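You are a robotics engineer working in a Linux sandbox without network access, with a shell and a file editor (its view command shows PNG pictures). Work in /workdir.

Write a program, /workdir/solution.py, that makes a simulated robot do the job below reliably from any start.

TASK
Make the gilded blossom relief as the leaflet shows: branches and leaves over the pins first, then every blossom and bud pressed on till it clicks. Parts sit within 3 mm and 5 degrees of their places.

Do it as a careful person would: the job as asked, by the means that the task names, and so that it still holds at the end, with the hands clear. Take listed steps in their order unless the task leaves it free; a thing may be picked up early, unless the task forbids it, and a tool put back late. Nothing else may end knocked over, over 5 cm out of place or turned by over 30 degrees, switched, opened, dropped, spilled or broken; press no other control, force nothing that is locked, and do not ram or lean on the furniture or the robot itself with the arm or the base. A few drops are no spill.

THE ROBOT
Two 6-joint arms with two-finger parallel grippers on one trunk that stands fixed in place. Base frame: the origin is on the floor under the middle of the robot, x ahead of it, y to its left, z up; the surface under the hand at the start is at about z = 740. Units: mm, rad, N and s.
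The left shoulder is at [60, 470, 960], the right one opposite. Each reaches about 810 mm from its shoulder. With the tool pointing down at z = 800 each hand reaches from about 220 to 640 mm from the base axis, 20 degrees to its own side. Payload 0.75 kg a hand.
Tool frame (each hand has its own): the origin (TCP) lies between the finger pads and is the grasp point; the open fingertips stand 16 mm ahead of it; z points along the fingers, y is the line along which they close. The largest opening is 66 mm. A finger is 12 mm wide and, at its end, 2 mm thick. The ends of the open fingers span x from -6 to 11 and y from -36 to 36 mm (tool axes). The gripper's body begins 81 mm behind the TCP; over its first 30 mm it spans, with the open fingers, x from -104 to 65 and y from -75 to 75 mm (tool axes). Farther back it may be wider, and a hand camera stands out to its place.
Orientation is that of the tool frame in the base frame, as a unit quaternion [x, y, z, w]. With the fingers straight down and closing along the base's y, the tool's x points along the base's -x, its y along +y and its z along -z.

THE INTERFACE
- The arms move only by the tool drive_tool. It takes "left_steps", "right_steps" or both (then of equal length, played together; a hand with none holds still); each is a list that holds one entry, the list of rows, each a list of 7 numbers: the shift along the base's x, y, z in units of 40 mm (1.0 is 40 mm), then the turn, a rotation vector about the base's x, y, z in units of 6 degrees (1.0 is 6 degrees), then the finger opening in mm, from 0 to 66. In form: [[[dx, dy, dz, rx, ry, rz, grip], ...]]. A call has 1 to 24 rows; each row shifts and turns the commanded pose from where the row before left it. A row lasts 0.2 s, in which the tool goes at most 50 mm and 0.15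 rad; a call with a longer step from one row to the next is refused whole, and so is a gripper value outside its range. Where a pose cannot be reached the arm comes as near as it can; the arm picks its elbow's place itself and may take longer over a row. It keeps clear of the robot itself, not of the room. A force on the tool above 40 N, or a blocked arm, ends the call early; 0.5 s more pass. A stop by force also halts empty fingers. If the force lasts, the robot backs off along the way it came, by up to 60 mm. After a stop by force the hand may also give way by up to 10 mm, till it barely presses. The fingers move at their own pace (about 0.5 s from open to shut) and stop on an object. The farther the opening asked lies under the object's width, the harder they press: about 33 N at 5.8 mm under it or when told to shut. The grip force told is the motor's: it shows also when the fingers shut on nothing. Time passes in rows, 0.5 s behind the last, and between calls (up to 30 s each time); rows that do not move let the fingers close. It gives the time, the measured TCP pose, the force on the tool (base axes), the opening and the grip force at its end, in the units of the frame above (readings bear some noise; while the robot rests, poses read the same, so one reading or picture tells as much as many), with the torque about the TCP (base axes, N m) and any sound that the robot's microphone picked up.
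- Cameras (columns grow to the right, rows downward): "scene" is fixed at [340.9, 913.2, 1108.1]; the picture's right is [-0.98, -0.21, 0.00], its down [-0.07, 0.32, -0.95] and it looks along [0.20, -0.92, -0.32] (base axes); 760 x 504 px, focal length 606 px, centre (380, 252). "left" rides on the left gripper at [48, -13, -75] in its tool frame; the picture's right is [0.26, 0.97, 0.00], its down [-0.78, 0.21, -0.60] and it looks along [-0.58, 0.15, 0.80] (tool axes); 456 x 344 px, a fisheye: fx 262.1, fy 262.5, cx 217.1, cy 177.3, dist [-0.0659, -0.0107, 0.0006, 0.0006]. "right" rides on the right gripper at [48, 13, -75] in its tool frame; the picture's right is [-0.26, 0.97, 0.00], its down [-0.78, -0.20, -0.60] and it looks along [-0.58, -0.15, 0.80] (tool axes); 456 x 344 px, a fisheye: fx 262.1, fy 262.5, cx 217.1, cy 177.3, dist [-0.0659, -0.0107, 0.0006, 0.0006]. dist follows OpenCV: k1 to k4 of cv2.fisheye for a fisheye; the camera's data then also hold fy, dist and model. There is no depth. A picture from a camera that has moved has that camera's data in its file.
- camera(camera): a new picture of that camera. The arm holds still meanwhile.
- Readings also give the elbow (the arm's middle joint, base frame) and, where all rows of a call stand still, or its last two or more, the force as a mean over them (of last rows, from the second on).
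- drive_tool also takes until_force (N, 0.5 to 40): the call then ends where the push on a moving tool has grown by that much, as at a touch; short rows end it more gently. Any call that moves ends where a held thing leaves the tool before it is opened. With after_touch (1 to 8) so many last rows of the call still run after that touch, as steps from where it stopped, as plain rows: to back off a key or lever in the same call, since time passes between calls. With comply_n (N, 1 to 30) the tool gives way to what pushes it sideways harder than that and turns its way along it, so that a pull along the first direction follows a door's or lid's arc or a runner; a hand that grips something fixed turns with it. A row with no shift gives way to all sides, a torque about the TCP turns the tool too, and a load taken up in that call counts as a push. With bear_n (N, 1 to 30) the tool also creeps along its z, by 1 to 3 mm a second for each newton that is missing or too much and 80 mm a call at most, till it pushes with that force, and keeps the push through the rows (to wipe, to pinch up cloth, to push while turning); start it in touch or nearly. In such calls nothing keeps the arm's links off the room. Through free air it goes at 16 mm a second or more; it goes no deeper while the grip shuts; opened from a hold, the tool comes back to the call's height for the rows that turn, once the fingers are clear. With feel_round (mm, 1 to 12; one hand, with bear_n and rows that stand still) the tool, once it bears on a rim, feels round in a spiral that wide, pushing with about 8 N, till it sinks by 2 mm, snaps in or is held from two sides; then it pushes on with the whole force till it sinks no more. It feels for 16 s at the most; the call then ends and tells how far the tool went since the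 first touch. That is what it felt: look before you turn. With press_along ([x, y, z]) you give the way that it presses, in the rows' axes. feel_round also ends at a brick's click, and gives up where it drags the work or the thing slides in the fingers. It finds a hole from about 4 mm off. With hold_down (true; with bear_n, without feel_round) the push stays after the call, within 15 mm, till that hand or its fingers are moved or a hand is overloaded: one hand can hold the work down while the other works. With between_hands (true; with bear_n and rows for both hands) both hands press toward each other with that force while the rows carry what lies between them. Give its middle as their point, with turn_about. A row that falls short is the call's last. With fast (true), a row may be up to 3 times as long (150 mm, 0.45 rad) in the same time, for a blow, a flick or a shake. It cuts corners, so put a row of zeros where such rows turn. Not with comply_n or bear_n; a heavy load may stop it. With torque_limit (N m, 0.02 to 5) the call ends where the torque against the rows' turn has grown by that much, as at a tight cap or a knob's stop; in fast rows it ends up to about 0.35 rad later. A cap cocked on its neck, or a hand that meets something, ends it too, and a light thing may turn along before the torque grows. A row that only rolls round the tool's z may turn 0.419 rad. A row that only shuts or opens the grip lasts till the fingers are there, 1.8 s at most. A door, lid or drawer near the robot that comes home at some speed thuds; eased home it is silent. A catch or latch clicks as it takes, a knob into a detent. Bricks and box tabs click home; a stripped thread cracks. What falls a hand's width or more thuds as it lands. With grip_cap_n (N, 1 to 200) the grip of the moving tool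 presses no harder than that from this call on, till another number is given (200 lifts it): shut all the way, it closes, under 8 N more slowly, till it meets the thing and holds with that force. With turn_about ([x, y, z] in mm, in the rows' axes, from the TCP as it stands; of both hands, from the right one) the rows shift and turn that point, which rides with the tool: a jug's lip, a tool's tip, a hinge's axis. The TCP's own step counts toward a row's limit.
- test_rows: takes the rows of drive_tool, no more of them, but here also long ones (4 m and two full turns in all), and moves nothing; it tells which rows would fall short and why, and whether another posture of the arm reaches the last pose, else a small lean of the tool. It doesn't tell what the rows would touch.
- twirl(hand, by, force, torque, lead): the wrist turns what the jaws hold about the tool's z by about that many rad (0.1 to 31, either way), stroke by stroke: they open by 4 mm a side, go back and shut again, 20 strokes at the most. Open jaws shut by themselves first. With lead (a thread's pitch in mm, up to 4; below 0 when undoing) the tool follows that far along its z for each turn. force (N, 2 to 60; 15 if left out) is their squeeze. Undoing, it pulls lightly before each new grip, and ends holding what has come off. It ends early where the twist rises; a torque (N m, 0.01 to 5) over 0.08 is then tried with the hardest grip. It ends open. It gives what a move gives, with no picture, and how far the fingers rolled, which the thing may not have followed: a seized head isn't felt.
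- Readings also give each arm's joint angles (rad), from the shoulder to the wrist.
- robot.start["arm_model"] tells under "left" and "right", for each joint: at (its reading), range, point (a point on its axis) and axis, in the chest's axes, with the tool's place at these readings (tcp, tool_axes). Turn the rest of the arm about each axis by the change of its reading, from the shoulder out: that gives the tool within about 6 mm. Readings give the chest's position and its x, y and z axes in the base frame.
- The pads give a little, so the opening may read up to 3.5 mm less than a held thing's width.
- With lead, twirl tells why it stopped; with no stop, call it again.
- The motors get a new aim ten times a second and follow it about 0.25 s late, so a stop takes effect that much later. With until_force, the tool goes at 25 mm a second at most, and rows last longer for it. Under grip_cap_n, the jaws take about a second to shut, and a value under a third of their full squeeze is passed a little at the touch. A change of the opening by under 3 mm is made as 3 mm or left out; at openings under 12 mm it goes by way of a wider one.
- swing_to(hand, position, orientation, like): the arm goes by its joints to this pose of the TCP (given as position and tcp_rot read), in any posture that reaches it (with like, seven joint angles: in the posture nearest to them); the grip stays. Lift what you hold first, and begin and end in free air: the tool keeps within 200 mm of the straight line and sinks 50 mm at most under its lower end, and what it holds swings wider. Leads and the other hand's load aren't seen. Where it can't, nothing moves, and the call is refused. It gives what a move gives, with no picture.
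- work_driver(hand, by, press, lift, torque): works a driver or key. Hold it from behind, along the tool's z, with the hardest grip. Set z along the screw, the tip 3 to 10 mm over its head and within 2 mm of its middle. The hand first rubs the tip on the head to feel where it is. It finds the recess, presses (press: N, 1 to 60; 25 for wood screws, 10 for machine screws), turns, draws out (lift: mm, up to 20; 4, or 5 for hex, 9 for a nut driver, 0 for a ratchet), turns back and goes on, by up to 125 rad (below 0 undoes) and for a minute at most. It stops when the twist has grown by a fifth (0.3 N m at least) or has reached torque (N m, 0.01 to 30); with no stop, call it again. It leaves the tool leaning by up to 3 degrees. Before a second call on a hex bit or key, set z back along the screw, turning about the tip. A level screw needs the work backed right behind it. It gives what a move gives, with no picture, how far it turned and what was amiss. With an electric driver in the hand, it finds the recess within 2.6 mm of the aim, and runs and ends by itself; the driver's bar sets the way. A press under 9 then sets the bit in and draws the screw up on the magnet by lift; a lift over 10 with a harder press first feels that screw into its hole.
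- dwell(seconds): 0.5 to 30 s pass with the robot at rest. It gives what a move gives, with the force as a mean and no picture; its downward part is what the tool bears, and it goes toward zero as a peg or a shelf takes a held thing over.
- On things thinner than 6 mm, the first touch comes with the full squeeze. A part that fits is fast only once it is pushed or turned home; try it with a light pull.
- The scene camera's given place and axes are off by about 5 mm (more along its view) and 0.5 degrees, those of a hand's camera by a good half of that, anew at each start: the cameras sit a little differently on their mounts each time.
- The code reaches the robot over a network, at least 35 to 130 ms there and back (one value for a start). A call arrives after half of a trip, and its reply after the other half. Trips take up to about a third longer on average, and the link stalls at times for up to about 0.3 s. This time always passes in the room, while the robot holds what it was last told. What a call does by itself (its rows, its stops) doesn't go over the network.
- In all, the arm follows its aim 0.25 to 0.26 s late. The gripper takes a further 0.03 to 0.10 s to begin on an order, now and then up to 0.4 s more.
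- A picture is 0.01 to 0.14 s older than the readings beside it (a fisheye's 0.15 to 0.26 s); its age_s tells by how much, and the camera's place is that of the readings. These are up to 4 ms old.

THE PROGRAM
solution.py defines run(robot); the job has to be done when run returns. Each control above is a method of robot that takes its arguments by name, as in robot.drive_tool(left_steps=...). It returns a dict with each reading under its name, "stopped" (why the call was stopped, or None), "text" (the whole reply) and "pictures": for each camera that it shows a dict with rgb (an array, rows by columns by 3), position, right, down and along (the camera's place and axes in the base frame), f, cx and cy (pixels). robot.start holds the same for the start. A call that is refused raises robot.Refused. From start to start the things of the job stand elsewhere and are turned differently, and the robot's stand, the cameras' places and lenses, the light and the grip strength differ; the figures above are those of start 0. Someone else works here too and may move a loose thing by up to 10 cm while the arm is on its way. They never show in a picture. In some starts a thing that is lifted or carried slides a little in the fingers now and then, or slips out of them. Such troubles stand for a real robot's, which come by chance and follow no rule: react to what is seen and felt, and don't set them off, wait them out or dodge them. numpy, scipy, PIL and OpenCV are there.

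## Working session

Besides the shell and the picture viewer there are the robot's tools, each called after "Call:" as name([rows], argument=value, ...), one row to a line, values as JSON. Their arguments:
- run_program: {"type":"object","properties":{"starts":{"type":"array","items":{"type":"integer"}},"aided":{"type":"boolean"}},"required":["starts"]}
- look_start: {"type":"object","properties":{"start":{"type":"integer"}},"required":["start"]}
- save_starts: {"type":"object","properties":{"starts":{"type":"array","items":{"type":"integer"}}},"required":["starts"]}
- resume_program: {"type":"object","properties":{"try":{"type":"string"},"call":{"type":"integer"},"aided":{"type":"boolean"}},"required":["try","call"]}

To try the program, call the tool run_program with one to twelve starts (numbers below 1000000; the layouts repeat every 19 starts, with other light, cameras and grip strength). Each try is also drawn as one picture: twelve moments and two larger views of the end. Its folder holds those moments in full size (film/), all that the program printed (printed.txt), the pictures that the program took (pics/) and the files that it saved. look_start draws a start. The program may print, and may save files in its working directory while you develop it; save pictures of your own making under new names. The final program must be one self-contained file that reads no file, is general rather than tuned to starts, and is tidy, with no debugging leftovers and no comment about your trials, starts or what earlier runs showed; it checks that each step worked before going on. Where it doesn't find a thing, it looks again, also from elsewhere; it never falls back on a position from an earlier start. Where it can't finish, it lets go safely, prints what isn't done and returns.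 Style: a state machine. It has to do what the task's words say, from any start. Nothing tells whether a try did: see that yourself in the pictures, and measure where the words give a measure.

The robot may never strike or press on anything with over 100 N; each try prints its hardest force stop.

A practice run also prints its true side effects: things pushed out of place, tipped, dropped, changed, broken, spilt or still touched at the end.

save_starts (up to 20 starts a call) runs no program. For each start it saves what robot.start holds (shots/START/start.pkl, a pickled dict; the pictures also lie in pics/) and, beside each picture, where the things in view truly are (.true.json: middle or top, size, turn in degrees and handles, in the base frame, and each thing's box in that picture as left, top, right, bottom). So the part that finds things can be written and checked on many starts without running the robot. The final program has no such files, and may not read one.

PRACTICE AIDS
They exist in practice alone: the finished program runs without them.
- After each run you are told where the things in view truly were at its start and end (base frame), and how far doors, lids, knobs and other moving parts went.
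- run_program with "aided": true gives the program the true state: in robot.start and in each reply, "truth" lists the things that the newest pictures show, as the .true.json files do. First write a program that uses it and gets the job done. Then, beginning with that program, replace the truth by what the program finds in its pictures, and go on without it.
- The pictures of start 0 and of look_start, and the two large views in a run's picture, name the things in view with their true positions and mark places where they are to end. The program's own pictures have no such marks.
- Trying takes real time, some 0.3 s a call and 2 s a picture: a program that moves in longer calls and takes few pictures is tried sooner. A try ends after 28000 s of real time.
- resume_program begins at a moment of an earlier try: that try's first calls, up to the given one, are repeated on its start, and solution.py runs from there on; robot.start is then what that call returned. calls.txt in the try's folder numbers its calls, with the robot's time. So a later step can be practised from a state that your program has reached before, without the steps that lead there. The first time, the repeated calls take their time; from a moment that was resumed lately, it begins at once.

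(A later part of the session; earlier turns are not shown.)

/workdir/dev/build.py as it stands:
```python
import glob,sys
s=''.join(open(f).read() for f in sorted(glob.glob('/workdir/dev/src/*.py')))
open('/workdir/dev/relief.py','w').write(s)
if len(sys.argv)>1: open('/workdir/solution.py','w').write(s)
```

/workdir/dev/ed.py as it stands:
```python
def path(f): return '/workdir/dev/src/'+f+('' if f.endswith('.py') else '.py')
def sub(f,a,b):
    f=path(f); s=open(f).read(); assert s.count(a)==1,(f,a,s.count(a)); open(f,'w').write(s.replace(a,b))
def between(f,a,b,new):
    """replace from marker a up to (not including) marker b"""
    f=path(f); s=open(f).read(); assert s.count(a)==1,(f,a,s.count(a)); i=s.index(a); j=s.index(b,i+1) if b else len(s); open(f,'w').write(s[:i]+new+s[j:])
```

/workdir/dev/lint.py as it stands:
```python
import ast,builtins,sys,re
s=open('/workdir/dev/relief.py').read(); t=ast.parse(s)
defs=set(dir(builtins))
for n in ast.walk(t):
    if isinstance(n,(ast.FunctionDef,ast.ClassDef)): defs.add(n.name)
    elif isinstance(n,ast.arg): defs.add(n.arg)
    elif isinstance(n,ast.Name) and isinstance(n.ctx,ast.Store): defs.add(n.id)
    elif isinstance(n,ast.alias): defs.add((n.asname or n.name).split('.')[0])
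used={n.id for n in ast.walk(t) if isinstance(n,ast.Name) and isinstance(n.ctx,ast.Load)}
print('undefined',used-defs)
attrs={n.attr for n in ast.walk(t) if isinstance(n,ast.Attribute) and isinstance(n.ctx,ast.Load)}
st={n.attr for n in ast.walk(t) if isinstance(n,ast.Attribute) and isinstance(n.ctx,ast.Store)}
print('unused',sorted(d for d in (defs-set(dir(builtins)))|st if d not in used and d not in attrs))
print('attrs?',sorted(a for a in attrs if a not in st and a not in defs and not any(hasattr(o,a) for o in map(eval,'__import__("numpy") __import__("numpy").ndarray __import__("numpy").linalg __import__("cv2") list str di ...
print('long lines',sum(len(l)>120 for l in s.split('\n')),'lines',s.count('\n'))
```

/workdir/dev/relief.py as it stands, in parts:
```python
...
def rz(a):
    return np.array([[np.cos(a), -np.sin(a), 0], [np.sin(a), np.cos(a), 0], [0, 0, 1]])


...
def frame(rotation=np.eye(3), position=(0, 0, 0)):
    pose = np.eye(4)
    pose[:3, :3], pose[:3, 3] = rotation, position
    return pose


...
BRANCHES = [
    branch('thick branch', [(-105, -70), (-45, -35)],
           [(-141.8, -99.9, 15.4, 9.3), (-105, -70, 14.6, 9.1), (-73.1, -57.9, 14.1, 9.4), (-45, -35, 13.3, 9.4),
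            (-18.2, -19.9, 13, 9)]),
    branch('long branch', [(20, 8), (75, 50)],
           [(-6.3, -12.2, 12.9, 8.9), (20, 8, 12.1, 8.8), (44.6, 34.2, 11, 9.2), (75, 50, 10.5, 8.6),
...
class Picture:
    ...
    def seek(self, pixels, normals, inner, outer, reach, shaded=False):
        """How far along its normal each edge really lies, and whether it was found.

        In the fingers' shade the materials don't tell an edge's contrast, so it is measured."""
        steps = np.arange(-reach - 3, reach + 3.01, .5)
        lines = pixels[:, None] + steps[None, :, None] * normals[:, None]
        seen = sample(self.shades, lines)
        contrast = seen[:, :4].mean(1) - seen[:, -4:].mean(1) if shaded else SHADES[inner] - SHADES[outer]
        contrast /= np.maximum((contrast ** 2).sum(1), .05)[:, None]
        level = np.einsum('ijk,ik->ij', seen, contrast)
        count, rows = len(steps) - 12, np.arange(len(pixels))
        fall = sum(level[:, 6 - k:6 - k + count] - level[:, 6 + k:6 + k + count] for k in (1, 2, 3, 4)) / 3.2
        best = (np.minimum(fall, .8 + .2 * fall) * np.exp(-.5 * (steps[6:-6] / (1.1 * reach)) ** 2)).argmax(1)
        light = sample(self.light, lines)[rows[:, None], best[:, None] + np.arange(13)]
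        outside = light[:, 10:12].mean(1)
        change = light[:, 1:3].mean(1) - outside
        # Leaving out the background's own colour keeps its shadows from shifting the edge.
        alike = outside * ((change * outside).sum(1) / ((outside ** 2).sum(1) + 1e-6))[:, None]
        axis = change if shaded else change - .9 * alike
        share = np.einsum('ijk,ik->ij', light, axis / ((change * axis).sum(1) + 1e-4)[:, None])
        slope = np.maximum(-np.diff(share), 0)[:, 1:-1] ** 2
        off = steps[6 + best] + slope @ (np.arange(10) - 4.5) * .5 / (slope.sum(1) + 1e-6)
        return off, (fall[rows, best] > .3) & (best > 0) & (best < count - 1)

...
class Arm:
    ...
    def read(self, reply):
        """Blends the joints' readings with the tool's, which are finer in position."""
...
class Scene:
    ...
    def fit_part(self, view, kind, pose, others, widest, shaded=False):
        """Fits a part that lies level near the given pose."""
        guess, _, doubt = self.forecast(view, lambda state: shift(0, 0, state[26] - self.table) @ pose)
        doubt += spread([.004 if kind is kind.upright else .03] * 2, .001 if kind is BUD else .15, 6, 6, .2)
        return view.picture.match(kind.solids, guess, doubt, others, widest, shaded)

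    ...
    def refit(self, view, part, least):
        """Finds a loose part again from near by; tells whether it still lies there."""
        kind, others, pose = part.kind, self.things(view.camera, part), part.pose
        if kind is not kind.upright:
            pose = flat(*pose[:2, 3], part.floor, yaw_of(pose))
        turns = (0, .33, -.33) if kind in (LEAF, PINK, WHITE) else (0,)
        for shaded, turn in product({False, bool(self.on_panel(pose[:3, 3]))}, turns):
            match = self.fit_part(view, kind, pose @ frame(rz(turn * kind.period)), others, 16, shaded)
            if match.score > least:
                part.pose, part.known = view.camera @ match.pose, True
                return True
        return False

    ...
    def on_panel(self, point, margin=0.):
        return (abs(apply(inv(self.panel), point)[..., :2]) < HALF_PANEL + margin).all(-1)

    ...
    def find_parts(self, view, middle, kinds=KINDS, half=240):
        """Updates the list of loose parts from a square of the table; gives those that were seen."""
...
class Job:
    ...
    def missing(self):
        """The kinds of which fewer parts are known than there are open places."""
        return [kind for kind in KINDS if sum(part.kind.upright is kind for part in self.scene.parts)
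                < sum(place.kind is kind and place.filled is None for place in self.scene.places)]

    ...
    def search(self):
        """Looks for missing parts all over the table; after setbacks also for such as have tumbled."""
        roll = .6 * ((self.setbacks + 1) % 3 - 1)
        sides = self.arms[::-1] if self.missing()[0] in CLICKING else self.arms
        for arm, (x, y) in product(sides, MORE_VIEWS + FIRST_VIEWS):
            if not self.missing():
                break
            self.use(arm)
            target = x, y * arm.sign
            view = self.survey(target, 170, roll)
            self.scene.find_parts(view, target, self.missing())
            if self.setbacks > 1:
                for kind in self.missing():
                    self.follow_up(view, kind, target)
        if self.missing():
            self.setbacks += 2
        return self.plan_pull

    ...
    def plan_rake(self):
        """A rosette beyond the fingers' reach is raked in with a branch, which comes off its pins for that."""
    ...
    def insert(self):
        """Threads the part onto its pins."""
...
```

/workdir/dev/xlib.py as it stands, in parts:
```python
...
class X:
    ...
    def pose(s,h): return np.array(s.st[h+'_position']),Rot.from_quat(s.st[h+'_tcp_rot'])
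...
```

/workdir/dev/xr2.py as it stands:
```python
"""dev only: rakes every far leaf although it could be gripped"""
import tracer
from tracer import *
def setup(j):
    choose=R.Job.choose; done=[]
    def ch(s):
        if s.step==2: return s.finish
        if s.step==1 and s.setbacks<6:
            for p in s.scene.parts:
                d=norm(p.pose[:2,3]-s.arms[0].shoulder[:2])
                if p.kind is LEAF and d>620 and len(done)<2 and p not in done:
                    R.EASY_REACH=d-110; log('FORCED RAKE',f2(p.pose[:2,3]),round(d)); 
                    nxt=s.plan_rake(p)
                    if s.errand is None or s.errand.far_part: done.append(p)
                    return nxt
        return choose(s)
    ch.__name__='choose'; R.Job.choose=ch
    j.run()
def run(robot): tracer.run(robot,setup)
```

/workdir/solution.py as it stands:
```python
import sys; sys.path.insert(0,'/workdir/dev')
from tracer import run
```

```bash
cd /workdir/dev; python3 - <<'E'
from ed import *
sub('e_scene',"""        for shaded, turn in product({False, bool(self.on_panel(pose[:3, 3]))}, turns):
            match = self.fit_part(view, kind, pose @ frame(rz(turn * kind.period)), others, 16, shaded)
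            if match.score > least:
""","""        limits = {False: least, True: least if self.on_panel(pose[:3, 3]) else .8}
        for shaded, turn in product(limits, turns):
            match = self.fit_part(view, kind, pose @ frame(rz(turn * kind.period)), others, 16, shaded)
            if match.score > limits[shaded]:
""")
sub('g_job',"""            self.scene.find_parts(view, target, self.missing())
""","""            lookalikes = BRANCHES if self.missing()[0] in BRANCHES else []
            self.scene.find_parts(view, target, list(dict.fromkeys(lookalikes + self.missing())))
""")
sub('c_vision',"In the fingers' shade the materials don't tell an edge's contrast, so it is measured.","In shade or glare the materials don't tell an edge's contrast, so with `shaded` it is measured.")
E
python3 build.py; python3 lint.py; for r in 032_start41 032_start45 036_start56 023_start2 023_start9; do echo == $r; grep -B9 -A7 "^RECOVER" ../runs/$r/trace.txt | cut -c1-210; done
```

```text
undefined set()
unused ['_', '__str__']
attrs? ['Refused', 'as_matrix', 'as_rotvec', 'default_rng', 'drive_tool', 'from_matrix', 'from_quat', 'uniform']
long lines 0 lines 2210
== 032_start41
  v32 panel True 0.89 338 [359.9 -37.5 741.1 -96.4] [0.0 0.0 2.2 -1.8 -0.3 0.4] 
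PLAN_PULL #168 t258 sb0
CHOOSE #168 t258 sb0
PICK #168 t258 sb0 left thick branch [480 257 741] tilt 0 -> thick branch at (-75, -52)
  v33 refit True 0.95 295 [-0.1 0.1 0.0 -0.1 2.0 -0.4]
  v34 refit True 0.83 325 [0.2 -0.1 0.0 -0.5 -0.4 -0.2]
    shut 12.7
CARRY #179 t274 sb0
   #181 drive_tool stopped in row 7 (left hand): the held thing left the tool; the commanded pose is now the measured one []
RECOVER #181 t278 sb0
HUNT #181 t278 sb1
  v35 panel False 0.02 5 [359.9 -37.5 741.1 -96.4]  
  v35 fallen1 thick branch: 0.45 98 [374 175 12] lean 26 | 0.39 79 [401 127 36] lean 80
  v36 panel False 0.00 0 [359.9 -37.5 741.1 -96.4]  
  v37 panel False 0.05 16 [359.9 -37.5 741.1 -96.4]  
  v37 fallen2 thick branch: 0.25 135 [379 171 11] lean 171 | 0.24 124 [370 169 14] lean 82
  v38 panel False 0.07 24 [359.9 -37.5 741.1 -96.4]  
== 032_start45
  v33 panel True 0.98 360 [359.1 -31.3 740.1 -91.9] [-0.0 0.0 -0.2 0.2 0.4 0.1] 
PLAN_PULL #169 t250 sb0
CHOOSE #169 t250 sb0
PICK #169 t250 sb0 left thick branch [442 289 740] tilt 0 -> thick branch at (-75, -52)
  v34 refit True 0.92 288 [-0.0 0.1 -0.3 -0.9 0.8 -0.6]
  v35 refit True 0.83 324 [0.3 -0.2 0.1 0.0 0.6 0.1]
    shut 12.7
CARRY #181 t264 sb0
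   #182 drive_tool stopped in row 3 (left hand): the held thing left the tool; the commanded pose is now the measured one []
RECOVER #182 t266 sb0
HUNT #182 t266 sb1
  v36 fallen1 thick branch: 0.96 215 [395 297 1] lean 5 | 0.53 120 [410 333 8] lean 59
  v37 panel False 0.83 19 [359.2 -30.5 740.1 -92.1]  
  v38 fallen2 thick branch: 0.96 550 [397 296 -1] lean 0 | 0.80 462 [398 296 0] lean 24
  ADDED thick branch [397 296 744] lean 0 floor 0.0  TRUE [394 306 744] tilt 0
PLAN_PULL #192 t290 sb1
CHOOSE #192 t290 sb1
--
CHECK #226 t332 sb1
  v44 check thick branch at (-75, -52) True 0.96 337 [0.5 0.4 0.2 0.2 0.2 0.2]
CHOOSE #229 t333 sb0
PICK #229 t333 sb0 left long branch [598 335 740] tilt 25 -> long branch at (48, 29)
  v45 refit True 0.96 381 [0.1 0.1 -0.1 0.6 1.4 -0.6]
  v46 refit True 0.86 270 [0.2 -0.0 0.3 -0.2 -0.0 -0.5]
    shut 10.1
CARRY #240 t348 sb0
   #242 drive_tool stopped in row 7 (left hand): the held thing left the tool; the commanded pose is now the measured one []
RECOVER #242 t351 sb0
HUNT #242 t351 sb1
  v47 panel False 0.00 0 [359.6 -31.4 739.4 -91.8]  
  v47 fallen1 long branch: 0.93 252 [592 280 -2] lean 0 | 0.50 156 [575 261 25] lean 19
  v48 panel False 0.00 0 [359.6 -31.4 739.4 -91.8]  
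  v49 panel False 0.60 24 [359.6 -31.4 739.4 -91.8]  
  v49 fallen2 long branch: 0.96 710 [591 276 -0] lean 0 | 0.26 217 [590 289 8] lean 18
  ADDED long branch [591 276 744] lean 0 floor 0.0  TRUE [586 259 744] tilt 0
== 036_start56
CHECK #181 t266 sb0
  v35 check thick branch at (-75, -52) True 0.95 330 [0.3 0.1 0.6 0.0 0.2 -0.1]
CHOOSE #184 t268 sb0
PICK #184 t268 sb0 left long branch [611 303 740] tilt 25 -> long branch at (48, 29)
  v36 refit True 0.96 389 [0.3 0.0 -0.1 2.1 2.9 0.7]
  v37 refit True 0.91 276 [0.3 0.0 0.2 0.1 -0.1 -0.3]
    shut 10.0
CARRY #196 t283 sb0
   #197 drive_tool stopped in row 3 (left hand): the held thing left the tool; the commanded pose is now the measured one []
RECOVER #197 t285 sb0
HUNT #197 t285 sb1
  v38 panel False 0.00 0 [354.2 -32.2 740.9 -92.5]  
  v38 fallen1 long branch: 0.96 282 [618 312 -3] lean 0 | 0.39 117 [605 294 26] lean 78
  v39 panel False 0.00 0 [354.2 -32.2 740.9 -92.5]  
  v40 panel False 0.00 0 [354.2 -32.2 740.9 -92.5]  
  v40 fallen2 long branch: 0.93 724 [619 309 1] lean 1 | 0.31 226 [616 310 11] lean 175
  ADDED long branch [619 309 747] lean 1 floor 0.0  TRUE [610 298 744] tilt 0
--
  v66 refit True 0.97 201 [0.2 -0.1 0.2 -0.5 0.7 -0.4]
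PLAN_PULL #363 t495 sb1
FORCED RAKE [699.0 286.7] 665
PICK #363 t495 sb1 left bent branch [412 197 741] tilt 10 -> [410 200]
  v67 refit True 0.94 368 [-0.1 0.1 -0.3 -2.1 0.8 0.0]
  v68 refit True 0.79 351 [0.0 0.2 0.0 -0.0 -0.1 -0.1]
    shut 10.0
SET_DOWN #374 t511 sb1
   #375 drive_tool stopped in row 3 (left hand): the held thing left the tool; the commanded pose is now the measured one []
RECOVER #375 t513 sb1
HUNT #375 t513 sb2
  v69 fallen1 bent branch: 0.96 211 [430 211 -1] lean 1 | 0.54 134 [422 220 9] lean 20
  v70 panel True 0.73 80 [354.2 -30.9 741.0 -92.8] [0.0 0.0 -0.2 -1.1 0.8 -0.0] 
  v71 fallen2 bent branch: 0.98 607 [430 213 0] lean 1 | 0.32 202 [434 207 5] lean 163
  ADDED bent branch [430 213 746] lean 1 floor 0.0  TRUE [438 220 744] tilt 0
PLAN_PULL #386 t542 sb2
FORCED RAKE [699.0 286.7] 665
== 023_start2
CHECK #273 t345 sb0
  v50 check forked branch at (-82, 25) True 0.97 469 [-0.2 0.2 0.1 0.2 -0.2 0.1]
CHOOSE #276 t347 sb0
PICK #276 t347 sb0 left bent branch [500 304 739] tilt 18 -> bent branch at (58, -52)
  v51 refit True 0.88 291 [0.2 -0.3 0.3 -4.8 1.3 0.8]
  v52 refit True 0.86 364 [0.1 -0.3 0.1 0.2 0.6 -0.2]
    shut 9.9
CARRY #286 t360 sb0
   #287 drive_tool stopped in row 3 (left hand): the held thing left the tool; the commanded pose is now the measured one []
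RECOVER #287 t362 sb0
  v53 panel False 0.67 10 [359.3 -36.3 740.2 -96.2]  
  v53 parts  missing ['be'] 16
PLAN_PULL #290 t366 sb1
CHOOSE #290 t366 sb1
SEARCH #293 t371 sb2
  v55 panel False 0.00 0 [359.0 -37.3 740.3 -96.5]  
  v55 parts  missing ['be'] 16
== 023_start9
  v84 refit True 0.96 179 [0.0 0.0 0.1 -0.7 0.4 0.0]
  v85 refit True 0.92 202 [0.1 0.1 -0.0 -0.1 -0.7 -0.6]
    shut 35.5
    shut 33.1
CARRY #464 t535 sb0
ALIGN #466 t540 sb0
  v86 held 0.38 69 w33.1* [0.0 0.0 0.0 0.0 0.0 0.0]
SET_DOWN #468 t541 sb1
   #469 drive_tool stopped in row 13 (left hand): the held thing left the tool; the commanded pose is now the measured one []
RECOVER #469 t545 sb1
  v87 panel False 0.00 0 [353.4 -31.8 739.5 -89.8]  
  v87 parts le le missing [] 15
PLAN_PULL #472 t548 sb2
CHOOSE #472 t548 sb2
PICK #472 t548 sb2 left leaf rosette [518 288 740] tilt 18 -> leaf rosette at (-20, 60)
  v88 refit True 0.92 166 [0.1 0.0 -0.3 -0.3 1.1 -0.3]
  v89 refit True 0.91 200 [-0.0 0.1 0.1 0.1 -0.1 -0.9]
```

```bash
cd /workdir/dev; python3 - <<'E'
s=open('xr2.py').read()
s=s.replace("nxt=s.plan_rake(p)","s.stuck=p; nxt=s.plan_rake()")
open('xr2.py','w').write(s)
E
cat > ../solution.py <<'E'
import sys,os; sys.path.insert(0,'/workdir/dev')
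import xr2,drops
def run(robot):
    k=int(os.getcwd().split('start')[-1])
    if k<74: xr2.run(robot)
    else: drops.run(robot,chance=.4,most=6,steep=60)
E
cat src/f_plan.py
```

```text
# ---------------------------------------------------------------- ways to hold things

TILTS = np.array([0, 10, 18, 25, 32, 38, 44, 49]) * DEG
RESCUE_TILTS = np.array([-38, -25, 0, 25, 44]) * DEG
DRAG_TILTS = np.array([0, 25, 38, 48, 56]) * DEG
STEEPEST_FITTING = 26 * DEG
TIGHT = 100  # the cost of a pose that is only a last resort
PIN_OPENING, PUSH_GAP = 24, 9
RAKE, RAKE_GAP = BRANCHES[3], 15
EASY_REACH, FAR_REACH = 670, 700  # level distances from a shoulder
STAND_FRONT, STAND_TOP = 185., 836.  # the robot's own base plate
LEAFLET_ZONE = np.array([(805, y, 90, 900) for y in range(-200, 201, 50)])  # discs over the table's far middle
HAND_BODY = np.array([(x, y, -81) for x in np.linspace(-104, 65, 12) for y in np.linspace(-75, 75, 11)]
                     + [(x, y, -69) for x in (40, 53, 66) for y in np.linspace(-28, 28, 6)])


def hand_points(opening):
    """Points on the fingers' skin and under the hand's body, in the tool's axes."""
    rings = [FINGER_TIP + (FINGER_WAIST - FINGER_TIP) * share for share in (0, .08, .16, .26, .38, .55, .75, 1)]
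    skin = np.vstack([np.linspace(corners[k], corners[k + 2], 5) for corners in rings for k in (0, 1)])
    skin = np.vstack([skin, FINGER_ROOT]) + [0, opening / 2, 0]
    return np.vstack([skin, skin * [1, -1, 1], HAND_BODY])


OPEN_HAND = hand_points(OPEN)


def clearance(points, discs, bottom=-np.inf):
    """The least gap between points and upright columns."""
    points = points[(points[:, 2] < discs[:, 3].max(initial=-1e3) + 10) & (points[:, 2] > bottom)]
    level = norm(points[:, None, :2] - discs[None, :, :2]) - discs[:, 2]
    return np.maximum(level, points[:, None, 2] - discs[:, 3]).min(initial=10)


def gaps_between(these, those):
    """The level gaps between two sets of discs."""
    return norm(these[:, None, :2] - those[None, :, :2]) - these[:, None, 2] - those[None, :, 2]


class Grip:
    """The tool's pose in a part's axes: the pads meet at `point`, with the fingertips at the height `tip`.

    `snug` is how the part moves as the pads close; `righting` is the cost of then putting it down upright.
    `raking` is the part's pose when it is about to push a thing at the origin along x."""

    def __init__(self, point, heading, tilt, tip, width, cost=0., spare=12):
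        turn, rise = pointing(heading, tilt), point[2] - tip
        inset = min(5, rise / (2 * abs(np.sin(tilt)) + 1e-9))
        depth = (rise - inset * abs(np.sin(tilt))) / np.cos(tilt)
        self.tool = frame(turn, point - turn @ [3.9 + np.sign(tilt) * (5 - inset), 0, 16.9 - depth])
        self.point, self.tilt, self.width, self.opening = point, abs(tilt), width, width + spare
        self.cost, self.snug, self.righting, self.raking = cost + (tilt / .3) ** 2, np.eye(4), 0., None


def room_on(branch, tool, width):
    """The gap between the half-open fingers and the rest of a branch."""
    return clearance(apply(tool, np.vstack([hand_points(width + 3), hand_points(width + 12)])), branch.discs, -1)


def branch_pinches(branch):
    """Points along a branch's thick limb, with its heading, width and height there."""
    return [((x, y, 4.5), heading_of(b - a), width, height)
            for a, b in branch.spans for x, y, width, height in np.linspace(a, b, 6)[1:-1] if height > 8]


@cache
def grips_for(kind):
    """The ways to hold a kind; a leaning tool reaches farther."""
    if kind is not kind.upright:
        return list(rescue_grips(kind))
    if kind is BUD:
        return [Grip((0, 0, 8), 0, tilt, 3, 16) for tilt in TILTS]
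    if kind is LEAF:
        ways = [(tilt, 0) for tilt in TILTS] + [(TILTS[-1], 3.5), (TILTS[-1], 7)]
        return [Grip(rz(heading) @ (-short, 0, 5), heading, tilt, 1.2, 37, short ** 2 / 2)
                for heading in (7.5 * DEG, 37.5 * DEG) for tilt, short in ways]
    if kind not in BRANCHES:
        return [Grip((0, 0, 11), side * np.pi / 2, tilt, 3, 2 * kind.radius - 1) for side in (1, -1) for tilt in TILTS]
    grips = []
    for (point, heading, width, _), turn, tilt in product(branch_pinches(kind), (0, np.pi), TILTS):
        grip = Grip(point, heading + turn, tilt, 1.2, width, (norm(point[:2]) / 20) ** 2)
        room = room_on(kind, grip.tool, width)
        grip.cost += 3 * max(0, 1 - room)
        if room > .2 and norm(point[:2]) < 52:
            grips.append(grip)
    return grips + list(rake_grips()) if kind is RAKE else grips


def rake_grips():
    """Grips on either end of the bent branch; its other end then pushes with its hollow side, pressed to the table."""
    for (handle, blade), tilt in product(permutations([RAKE.spans[0], RAKE.spans[3][::-1]]), TILTS[4:]):
        x, y, width, _ = .75 * handle[0] + .25 * handle[1]
        grip = Grip((x, y, 4.5), heading_of(handle[1] - handle[0]), tilt, 1.2, width, TIGHT)
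        end = flat(*blade[0][:2], 3, heading_of(blade[1] - blade[0]))
        hollow = np.sign(end[1, 1])
        grip.raking = inv(end @ flat(20, hollow * (23 + RAKE_GAP), 0, hollow * np.pi / 2))
        yield grip


def rescue_grips(kind):
    """Grips on a tumbled part, across it or from its top to its underside, whichever lies more or less level."""
    upright, attitude = kind.upright, kind.attitude
    if upright in BRANCHES:
        pinches = [(point, *way, 5.5) for point, heading, width, height in branch_pinches(upright)
                   for way in ((rz(heading)[:, 1], width), (UP, height))]
    else:
        usual, height = grips_for(upright)[0], upright.discs[0, 3]
        by_socket = upright in (PINK, WHITE) and lean_of(attitude) > 150 * DEG
        point, width, below = (4 * UP, 14.6, 3.5) if by_socket else (usual.point, usual.width, 5.5)
        downhill = heading_of(attitude[2])
        pinches = [(point, rz(downhill + turn)[:, 1], width, below) for turn in np.arange(8) * np.pi / 8]
        pinches.append((height / 2 * UP, UP, height, 5.5))
    for (point, closing, width, below), side, tilt, spare in product(pinches, (1, -1), RESCUE_TILTS, (12, 4)):
        point, closing = apply(attitude, point), attitude[:3, :3] @ closing
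        heading, slope = heading_of(closing), np.arcsin(np.clip(closing[2], -1, 1))
        if abs(slope) > (46 if upright in BRANCHES else 25) * DEG or (spare < 12 and upright in BRANCHES):
            continue
        grip = Grip(point, heading + side * np.pi / 2, tilt, max(1.2, point[2] - below), width,
                    (slope / .2) ** 2 + (norm(point[:2]) / 25) ** 2 + 12 - spare, spare)
        grip.snug = frame(expm(slope * rz(heading)[:, 1]), point) @ shift(-point)
        tool = inv(grip.snug @ attitude) @ grip.tool
        if upright not in BRANCHES or room_on(upright, tool, width) > 0:
            lean = way_down(upright, tool, width)[1]
            helps = lean < max((27 if upright is BUD else 50) * DEG, lean_of(attitude) - 85 * DEG)
            grip.righting = (lean / .25) ** 2 if helps else np.inf
            yield grip


def way_down(kind, tool, width):
    """The tool's poses that put a held part down as nearly upright as the hand's bulk allows, and the lean left.

    A branch that is held upside down by one end is stood on the other, and swivels down between the pads."""
    axis = np.cross(tool[:3, 2], -UP)
    axis, hand, pinch = axis / (norm(axis) + 1e-9), hand_points(width + 12), apply(tool, TIP)
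    for lean in np.arange(0, np.pi, 3 * DEG):
        up = expm(axis * lean)[2]
        heights, tilt = kind.skin @ up, np.arccos(np.clip(-up @ tool[:3, 2], -1, 1))
        lift = max(heights.min() - (apply(tool, hand) @ up - 5 * (hand[:, 2] < -60)).min(), 0)
        if lift < 4 and tilt < 76 * DEG:
            break
    swivels = kind in BRANCHES and lean > .2 and abs(axis @ tool[:3, 1]) > .9 and heights.max() < pinch @ up + 25
    foot, way = kind.skin[heights.argmin()], []
    for share in np.linspace(0, 1, 8) if swivels else [0]:
        point = [*foot[:2], lift] + expm(axis * lean * (1 - share)) @ (pinch - foot)
        way.append(frame(expm(axis * (lean + (tilt - 30 * DEG) * share)) @ tool[:3, :3], point) @ shift(-TIP))
    return way, 0 if swivels else lean


class Errand:
    """An arm takes a part with a grip: to its place, to a spot on the table as it lies, to rake in a far part,
    or else to set it upright."""

    def __init__(self, arm, part, grip, place=None, spot=None, far_part=None):
        self.arm, self.part, self.grip = arm, part, grip
        self.place, self.spot, self.far_part = place, spot, far_part
        self.kind = part.kind.upright if spot is None else part.kind
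        self.taken_with = None

    def take(self):
        """The hold on the part, now that the fingers have shut on it."""
        self.taken_with = self.arm.tool()
        attitude = self.part.kind.attitude @ inv(self.kind.attitude)
        return Hold(self.kind, inv(self.taken_with) @ self.part.pose @ self.grip.snug @ attitude)


class Stroke:
    """An arm leads a point of the panel along a line: a pin between the fingers, or an edge before them."""

    def __init__(self, arm, tool, handle, move, panel, pinched):
        self.arm, self.tool, self.handle, self.move, self.pinched = arm, inv(panel) @ tool, handle, move, pinched
        self.opening, self.gap = (PIN_OPENING, 0) if pinched else (0, PUSH_GAP)
        self.poses = slid(panel, handle, move)


def slid(panel, handle, move):
    """The panel's poses while one point of it is led along a straight line."""
    poses = [panel]
    for _ in range(10):
        lever, step = poses[-1][:2, :2] @ handle, move[:2] / 10
        turn = (lever[0] * step[1] - lever[1] * step[0]) / (100 ** 2 + lever @ lever)
        poses.append(shift(*(step - turn * np.array([-lever[1], lever[0]])), 0) @ poses[-1] @ frame(rz(turn)))
    return poses


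def distance_left(panel, goal):
    """How far the panel is from a pose, with its turn counted in."""
    return np.hypot(apart(panel, goal), 90 * wrap(yaw_of(panel) - yaw_of(goal)))


def gap_to_panel(discs, poses):
    points = np.c_[discs[:, :2], np.zeros(len(discs))]
    return min((norm(np.maximum(abs(apply(inv(pose), points)[:, :2]) - HALF_PANEL, 0)) - discs[:, 2]).min()
               for pose in poses)


def gap_to_stand(points):
    return np.maximum(points[:, 0] - STAND_FRONT, points[:, 2] - STAND_TOP).min()


def stand_off(arm, tool, height):
    """A pose over a grip, drawn back along the fingers where the stand and the wrist allow, with the part in view."""
    for back in np.linspace(.7 * height, 0, 5):
        pose = shift(0, 0, height - back) @ tool @ shift(0, 0, -back / max(-tool[2, 2], .6))
        roll, pitch = arm.angles_for(pose)[3:5]
        if gap_to_stand(apply(pose, OPEN_HAND)) > 8 and abs(roll) < 1.9 and pitch > .25:
            break
    return pose


class Planner:
    """Weighs tool poses by the arm's comfort and the room round the hand."""

    def __init__(self, scene, arms):
        self.scene, self.arms = scene, arms
        self.chance = np.random.default_rng(0)

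    def shuffle(self, setbacks):
        """A random cost that grows with the setbacks, so that other ways get their turn."""
        return self.chance.uniform(0, min(setbacks, 8))

    def columns(self, *without):
        """All that stands up from the table or the panel, as covering discs."""
        scene = self.scene
        things = [(part.kind, part.pose) for part in scene.parts if part not in without]
        things += [(place.kind, scene.panel @ place.filled) for place in scene.places
                   if place.filled is not None and place not in without]
        return np.vstack([discs_of(PANEL, scene.panel)[1:]] + [discs_of(*thing) for thing in things])

    def room(self, tool, opening, columns):
        """The least gap between the hand and the things round it."""
        points = apply(tool, hand_points(opening))
        local = apply(inv(self.scene.panel), points)
        beside = np.maximum((abs(local[:, :2]) - HALF_PANEL).max(1), local[:, 2] - FACE)
        room = min(clearance(points, columns[norm(columns[:, :2] - tool[:2, 3]) < 160]), gap_to_stand(points))
        return room if self.scene.on_panel(tool[:3, 3]) and beside.min() > 0 else min(room, beside.min())

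    def strain(self, arm, tool):
        """How awkward a pose is for an arm."""
        if not arm.reaches(tool):
            return np.inf
        angles = arm.angles_for(tool)
        if tool[0, 3] < 340 and gap_to_stand(apply(arm.forward(angles), OPEN_HAND)) < 1:
            return np.inf
        at_limit = angles[4] < .3 or angles[1] > arm.lowest - .012
        return ((max(arm.stretch(tool) - 520, 0) / 25) ** 2 + (angles[5] / 1.2) ** 2 + (angles[3] / .8) ** 2
                + (max(.6 - angles[4], 0) / .2) ** 2 + (TIGHT if at_limit else 0))

    def cost(self, arm, tool, grip, columns):
        room = min(self.room(tool, opening, columns) for opening in (grip.width + 2, grip.opening - 2))
        if room <= -1.5:
            return np.inf
        return self.strain(arm, tool) + max(6 - room, 0) ** 2 / 3 + (TIGHT if room < .5 else 0)

    def best_turn(self, arm, kind, tool, grip, pose, columns):
        """The least cost and its tool pose, over the turns of a part that look alike; `tool` is in the part's axes."""
        best = np.inf, None
        tools = [pose @ turn @ tool for turn in kind.turns]
        for strain, tool in sorted(((self.strain(arm, tool), tool) for tool in tools), key=first):
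            if strain >= best[0]:
                break
            best = min(best, (self.cost(arm, tool, grip, columns), tool), key=first)
        return best

    def costs(self, kind, pose, thing=None, steepest=np.pi):
        """For each arm and each of the kind's grips, the cost of holding it at a pose."""
        columns = self.columns(thing)
        return np.array([[self.best_turn(arm, kind, grip.tool, grip, pose, columns)[0]
                          if grip.tilt < steepest else np.inf for grip in grips_for(kind)] for arm in self.arms])

    def viewpoints(self, target, distance, tilt, busy, setbacks):
        """An arm and two poses from which its camera sees a point aslant, from different sides."""
        ways = []
        for arm, heading, lean in product(self.arms, np.arange(16) * np.pi / 8, (0, .2, .35, .5, .7, .9)):
            turn = pointing(heading, lean)
            tool = frame(turn, target - turn @ apply(inv(arm.fingers), distance * np.array([0, -.2, .98])))
            tool[2, 3] += max(self.scene.table + 55 - apply(tool, OPEN_HAND)[:, 2].min(), 0)
            cost = min(self.strain(arm, tool), arm.stretch(tool) + 1e3) + ((lean - tilt) / .15) ** 2
            ways.append((cost + (0 if arm is busy else 2) + self.shuffle(setbacks), arm, heading, tool))
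        pairs = [(a[0] + b[0] + ((abs(wrap(a[2] - b[2])) - np.pi / 2) / .25) ** 2, a[1], a[3], b[3])
                 for a, b in combinations(sorted(ways, key=first)[:50], 2) if a[1] is b[1]]
        return min(pairs, key=first)[1:]

    def taking(self, part, setbacks=0):
        """The costs of taking a part, for each arm and grip."""
        own = [grip.cost + 2 * self.shuffle(setbacks) for grip in grips_for(part.kind)]
        return self.costs(part.kind, part.pose, part) + own

    def errand(self, part, costs, **goal):
        """The errand with the cheapest arm and grip."""
        arm, grip = np.unravel_index(costs.argmin(), costs.shape)
        return Errand(self.arms[arm], part, grips_for(part.kind)[grip], **goal)

    def fitting(self, places, setbacks):
        """The next errand for places of one kind: straight to a place if one grip will do, else by way of the table."""
        kind = places[0].kind
        parts = [part for part in self.scene.parts if part.kind is kind]
        if not parts:
            return None
        takes = np.array([self.taking(part, setbacks) for part in parts])
        puts = np.array([self.costs(kind, self.scene.panel @ place.pose, place, STEEPEST_FITTING) for place in places])
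        totals = takes[:, None] + puts[None]
        least = np.minimum(totals.min((2, 3)), 1e4)
        i, j = min(zip(*linear_sum_assignment(least)), key=lambda pair: least[pair])
        if least[i, j] < TIGHT:
            return self.errand(parts[i], totals[i, j], place=places[j])
        easiest = takes.min((1, 2)).argmin()
        errand = self.detour(parts[easiest], takes[easiest], puts.min(0), [self.scene.panel])
        return errand if errand or least[i, j] == 1e4 else self.errand(parts[i], totals[i, j], place=places[j])

    def righting(self, setbacks):
        """An errand that sets a tumbled part upright, or else lays it where that can be done."""
        for part in self.scene.tumbled():
            take, put = self.taking(part, setbacks), np.array([[grip.righting for grip in grips_for(part.kind)]] * 2)
            if (take + put).min() < take.min() + put.min() + 25:
                return self.errand(part, take + put)
            errand = self.detour(part, take, put, [self.scene.panel])
            if errand:
                return errand
        return None

    def detour(self, part, take, put, panel_poses):
        """An errand to a spot from which the part can be taken again with one of the grips that `put` allows."""
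        if take.min() == np.inf or put.min() == np.inf:
            return None
        taker = self.arms[take.min(1).argmin()]
        putter = self.arms[(put.min(1) + .01 * np.minimum(take.min(1), 50)).argmin()]
        for spot in islice(self.free_spots(part, taker, putter, panel_poses), 60):
            there = self.costs(part.kind, spot, part)
            if (take + there).min() < take.min() + 20 and (put + there).min() < put.min() + 20:
                return self.errand(part, take + there, spot=spot)
        return None

    def dragging(self, part):
        """An arm and two tool poses, in a part's axes, between which the fingertips draw it out to be gripped."""
        columns, starts, ends = self.columns(part), [], []
        for arm, (x, y, radius, top) in product(self.arms, discs_of(part.kind, part.pose)[::3]):
            bearing = arm.bearing((x, y))
            for share, swing, tilt in product((0, .35, .6, .8), (0, .6, -.6), DRAG_TILTS):
                point = [x, y, top] - share * radius * rz(bearing)[:, 0]
                grip, eased = (Grip(point, bearing + swing, lean, top, 0, 40 * share, 4)
                               for lean in (tilt, min(tilt, .75)))
                starts.append((grip.cost + self.cost(arm, grip.tool, grip, columns), arm, grip.tool, eased.tool))
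        cost, arm, start, eased = min(starts, key=first)
        own = [grip.cost for grip in grips_for(part.kind)]
        for way, length in product(CIRCLE[::2], (12, 22, 40)):
            moves = [shift(*way * step, 0) for step in np.linspace(0, length, 6)]
            jam = np.diff([self.jam(part.kind, move @ part.pose, columns) for move in moves]).clip(0).sum()
            if jam < 5 and arm.reaches(moves[-1] @ eased):
                grasp = (self.costs(part.kind, moves[-1] @ part.pose, part) + own).min()
                ends.append((min(grasp, 2 * TIGHT) + 5 * jam + self.chance.uniform(0, 3), moves[-1] @ eased))
        if not ends or cost == np.inf:
            return None
        return arm, inv(part.pose) @ start, inv(part.pose) @ min(ends, key=first)[1]

    def sweep(self, arm, grip, far_part, columns, setbacks):
        """The cost of raking a part in with a grip on the branch, and the part's poses on the way."""
        ways, spot, obstacles = [], far_part.pose[:2, 3], np.vstack([columns, LEAFLET_ZONE])
        for turn in np.arange(-.9, 1, .1):
            length = RAKE_GAP + min((arm.distance(spot) - EASY_REACH) / np.cos(turn), 150)
            start = flat(*spot, self.scene.table, arm.bearing(spot) + np.pi + turn)
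            way = [start @ shift(step, 0, 0) for step in (0, *np.linspace(4, length, 4))]
            strains = [self.cost(arm, pose @ grip.raking @ grip.tool, grip, columns) for pose in way]
            jams = [self.jam(RAKE, pose @ grip.raking, obstacles) + self.jam(far_part.kind, pose, obstacles)
                    for pose in way]
            cost = np.mean(strains) + np.mean(jams) + self.jam(RAKE, start @ grip.raking, obstacles)
            ways.append((cost + (turn / .4) ** 2 + 2 * self.shuffle(setbacks), way))
        return min(ways, key=first)

    def raking(self, branch, far_part, setbacks):
        """An errand that takes the branch by one end to rake a far part in, or else lays it where that can be done."""
        columns, take = self.columns(branch, far_part), self.taking(branch, setbacks)
        put = np.array([[np.inf if grip.raking is None else self.sweep(arm, grip, far_part, columns, setbacks)[0]
                         for grip in grips_for(RAKE)] for arm in self.arms])
        if self.scene.on_panel(branch.pose[:3, 3]) or (take + put).min() >= put.min() + TIGHT + 40:
            return self.detour(branch, take, put, [self.scene.panel])
        return self.errand(branch, take + put, far_part=far_part)

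    def jam(self, kind, pose, columns):
        """How far a part at a pose overlaps other things and the panel's edge."""
        discs = discs_of(kind, pose)
        edge = abs((abs(apply(inv(self.scene.panel), discs[:, :3])[:, :2]) - HALF_PANEL).max(1))
        return max((discs[:, 2] - edge).max(), 0) + max(-gaps_between(discs, columns).min(), 0)

    def free_spots(self, part, taker, putter, panel_poses):
        """Poses on the table with room round them, those that suit both arms first."""
        def trouble(point):
            reaches = np.array([taker.distance(point), putter.distance(point)])
            return (((reaches - 450) / 60) ** 2).sum() + norm(point - part.pose[:3, 3]) / 100

        columns = self.columns(part)
        points = [np.array([x, y, self.scene.table]) for x in range(260, 590, 25) for y in range(-575, 600, 25)]
        for point in sorted(points, key=trouble):
            swing = taker.bearing(point) - taker.bearing(part.pose[:3, 3])
            for turn in (0, .8, -.8, 1.6, -1.6, 2.4, -2.4, np.pi) if len(part.kind.turns) == 1 else (0,):
                spot = flat(*point, yaw_of(part.pose) + swing + turn)
                discs = discs_of(part.kind, spot)
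                if (gaps_between(discs, columns).min() > 30 and gap_to_panel(discs, panel_poses) > 45
                        and discs[:, 0].min() > 225):
                    yield spot

    def landing(self, errand, hold):
        """The tool's poses that put a held part down: on the errand's spot, on another, or else where it lay."""
        arm, grip, columns = errand.arm, errand.grip, self.columns()
        way = way_down(hold.kind, inv(hold.pose), grip.width)[0]
        planned = [] if errand.spot is None else [errand.spot]
        others = self.free_spots(Part(hold.kind, errand.part.pose), arm, arm, [self.scene.panel])
        for number, spot in enumerate(chain(planned, islice(others, 600))):
            tool = self.best_turn(arm, hold.kind, way[0], grip, spot, columns)[1]
            if tool is not None:
                errand.spot = tool @ inv(way[0])
                worst = max(self.cost(arm, errand.spot @ tool, grip, columns) for tool in way)
                if worst < (TIGHT if number < len(planned) else 5 + number / 10):
                    return [errand.spot @ tool for tool in way]
        errand.spot = errand.taken_with @ hold.pose
        return [errand.taken_with]

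    def clearing(self, panel_poses, setbacks):
        """The parts that lie in the panel's way, and an errand that takes one of them aside."""
        parts = [part for part in self.scene.parts if not self.scene.on_panel(part.pose[:3, 3])
                 and gap_to_panel(discs_of(part.kind, part.pose), panel_poses) < 20]
        for part in parts:
            gentle = np.where([[grip.tilt < STEEPEST_FITTING for grip in grips_for(part.kind)]] * 2, 0, np.inf)
            errand = self.detour(part, self.taking(part, setbacks), gentle, panel_poses)
            if errand:
                return parts, errand
        return parts, None

    def pull(self, goal):
        """The stroke on a pin that brings the panel nearest to a pose."""
        panel, ways = self.scene.panel, []
        for pin in PINS:
            covers = [place.kind for place in self.scene.places if place.filled is not None and place.sits_on(pin)]
            if not any(kind in CLICKING for kind in covers):
                ways += [(pin, move, apply(panel, [*pin, 30.5 if covers else 22]), move)
                         for move in fan(apply(goal, [*pin, 0]) - apply(panel, [*pin, 0]), 110)]
        return self.best_stroke(ways, goal, True)

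    def push(self, goal):
        """The stroke on an edge that brings the panel nearest to a pose."""
        panel, ways = self.scene.panel, []
        wanted = (inv(panel) @ goal)[:2, 3]
        for inward, along in np.array([[(0, 1), (1, 0)], [(1, 0), (0, 1)], [(-1, 0), (0, 1)]]):
            ahead, normal = max(wanted @ inward, 0), panel[:3, :2] @ inward
            moves = fan(ahead * normal + np.clip(wanted @ along, -.4 * ahead, .4 * ahead) * panel[:3, :2] @ along, 80)
            for share in np.linspace(-.8, .8, 17):
                handle = (share * along - inward) * HALF_PANEL
                start = apply(panel, [*handle, 11]) - (PUSH_GAP + 8) * normal
                ways += [(handle, move, start, normal) for move in moves if move @ normal > .9 * norm(move)]
        return self.best_stroke(ways, goal, False)

    def best_stroke(self, ways, goal, pinched):
        """Ways are a handle, its move, where the fingertips start, and the line along which they had best close."""
        panel, columns, best, least = self.scene.panel, self.columns(), None, np.inf
        lefts = [distance_left(slid(panel, *way[:2])[-1], goal) for way in ways]
        if pinched:
            opening, least_room, skew_cost, skews = PIN_OPENING, .5, 20, (0, .4, -.4)
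        else:
            opening, least_room, skew_cost, skews = 0, 5, 0, (0, .5, 1, 1.5, -.5, -1, -1.5)
        for left, (handle, move, start, line) in sorted(zip(lefts, ways), key=first):
            if left > min(least, distance_left(panel, goal) - 6):
                break
            along = heading_of(line)
            for arm, side, skew, tilt in product(self.arms, (1, -1), skews, TILTS[:5]):
                grip = Grip(start + 3 * UP, along + side * np.pi / 2 + skew, tilt, start[2], 0, skew_cost * skew ** 2)
                tools = [grip.tool, shift(move) @ grip.tool]
                cost = left + 2 * (grip.cost + sum(self.strain(arm, tool) for tool in tools))
                if (cost < least and self.room(grip.tool, opening, columns) > least_room
                        and gap_to_stand(apply(tools[1], hand_points(opening))) > 8):
                    best, least = Stroke(arm, grip.tool, handle, move, panel, pinched), cost
        return best


def fan(move, longest):
    """Level moves about a wanted one."""
    move = move * (1, 1, 0)
    return [rz(turn) @ move * min(share, longest / (norm(move) + 1e-6))
            for turn in (0, .15, -.15, .3, -.3) for share in {1, 1 if norm(move) > longest else .7}]
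```

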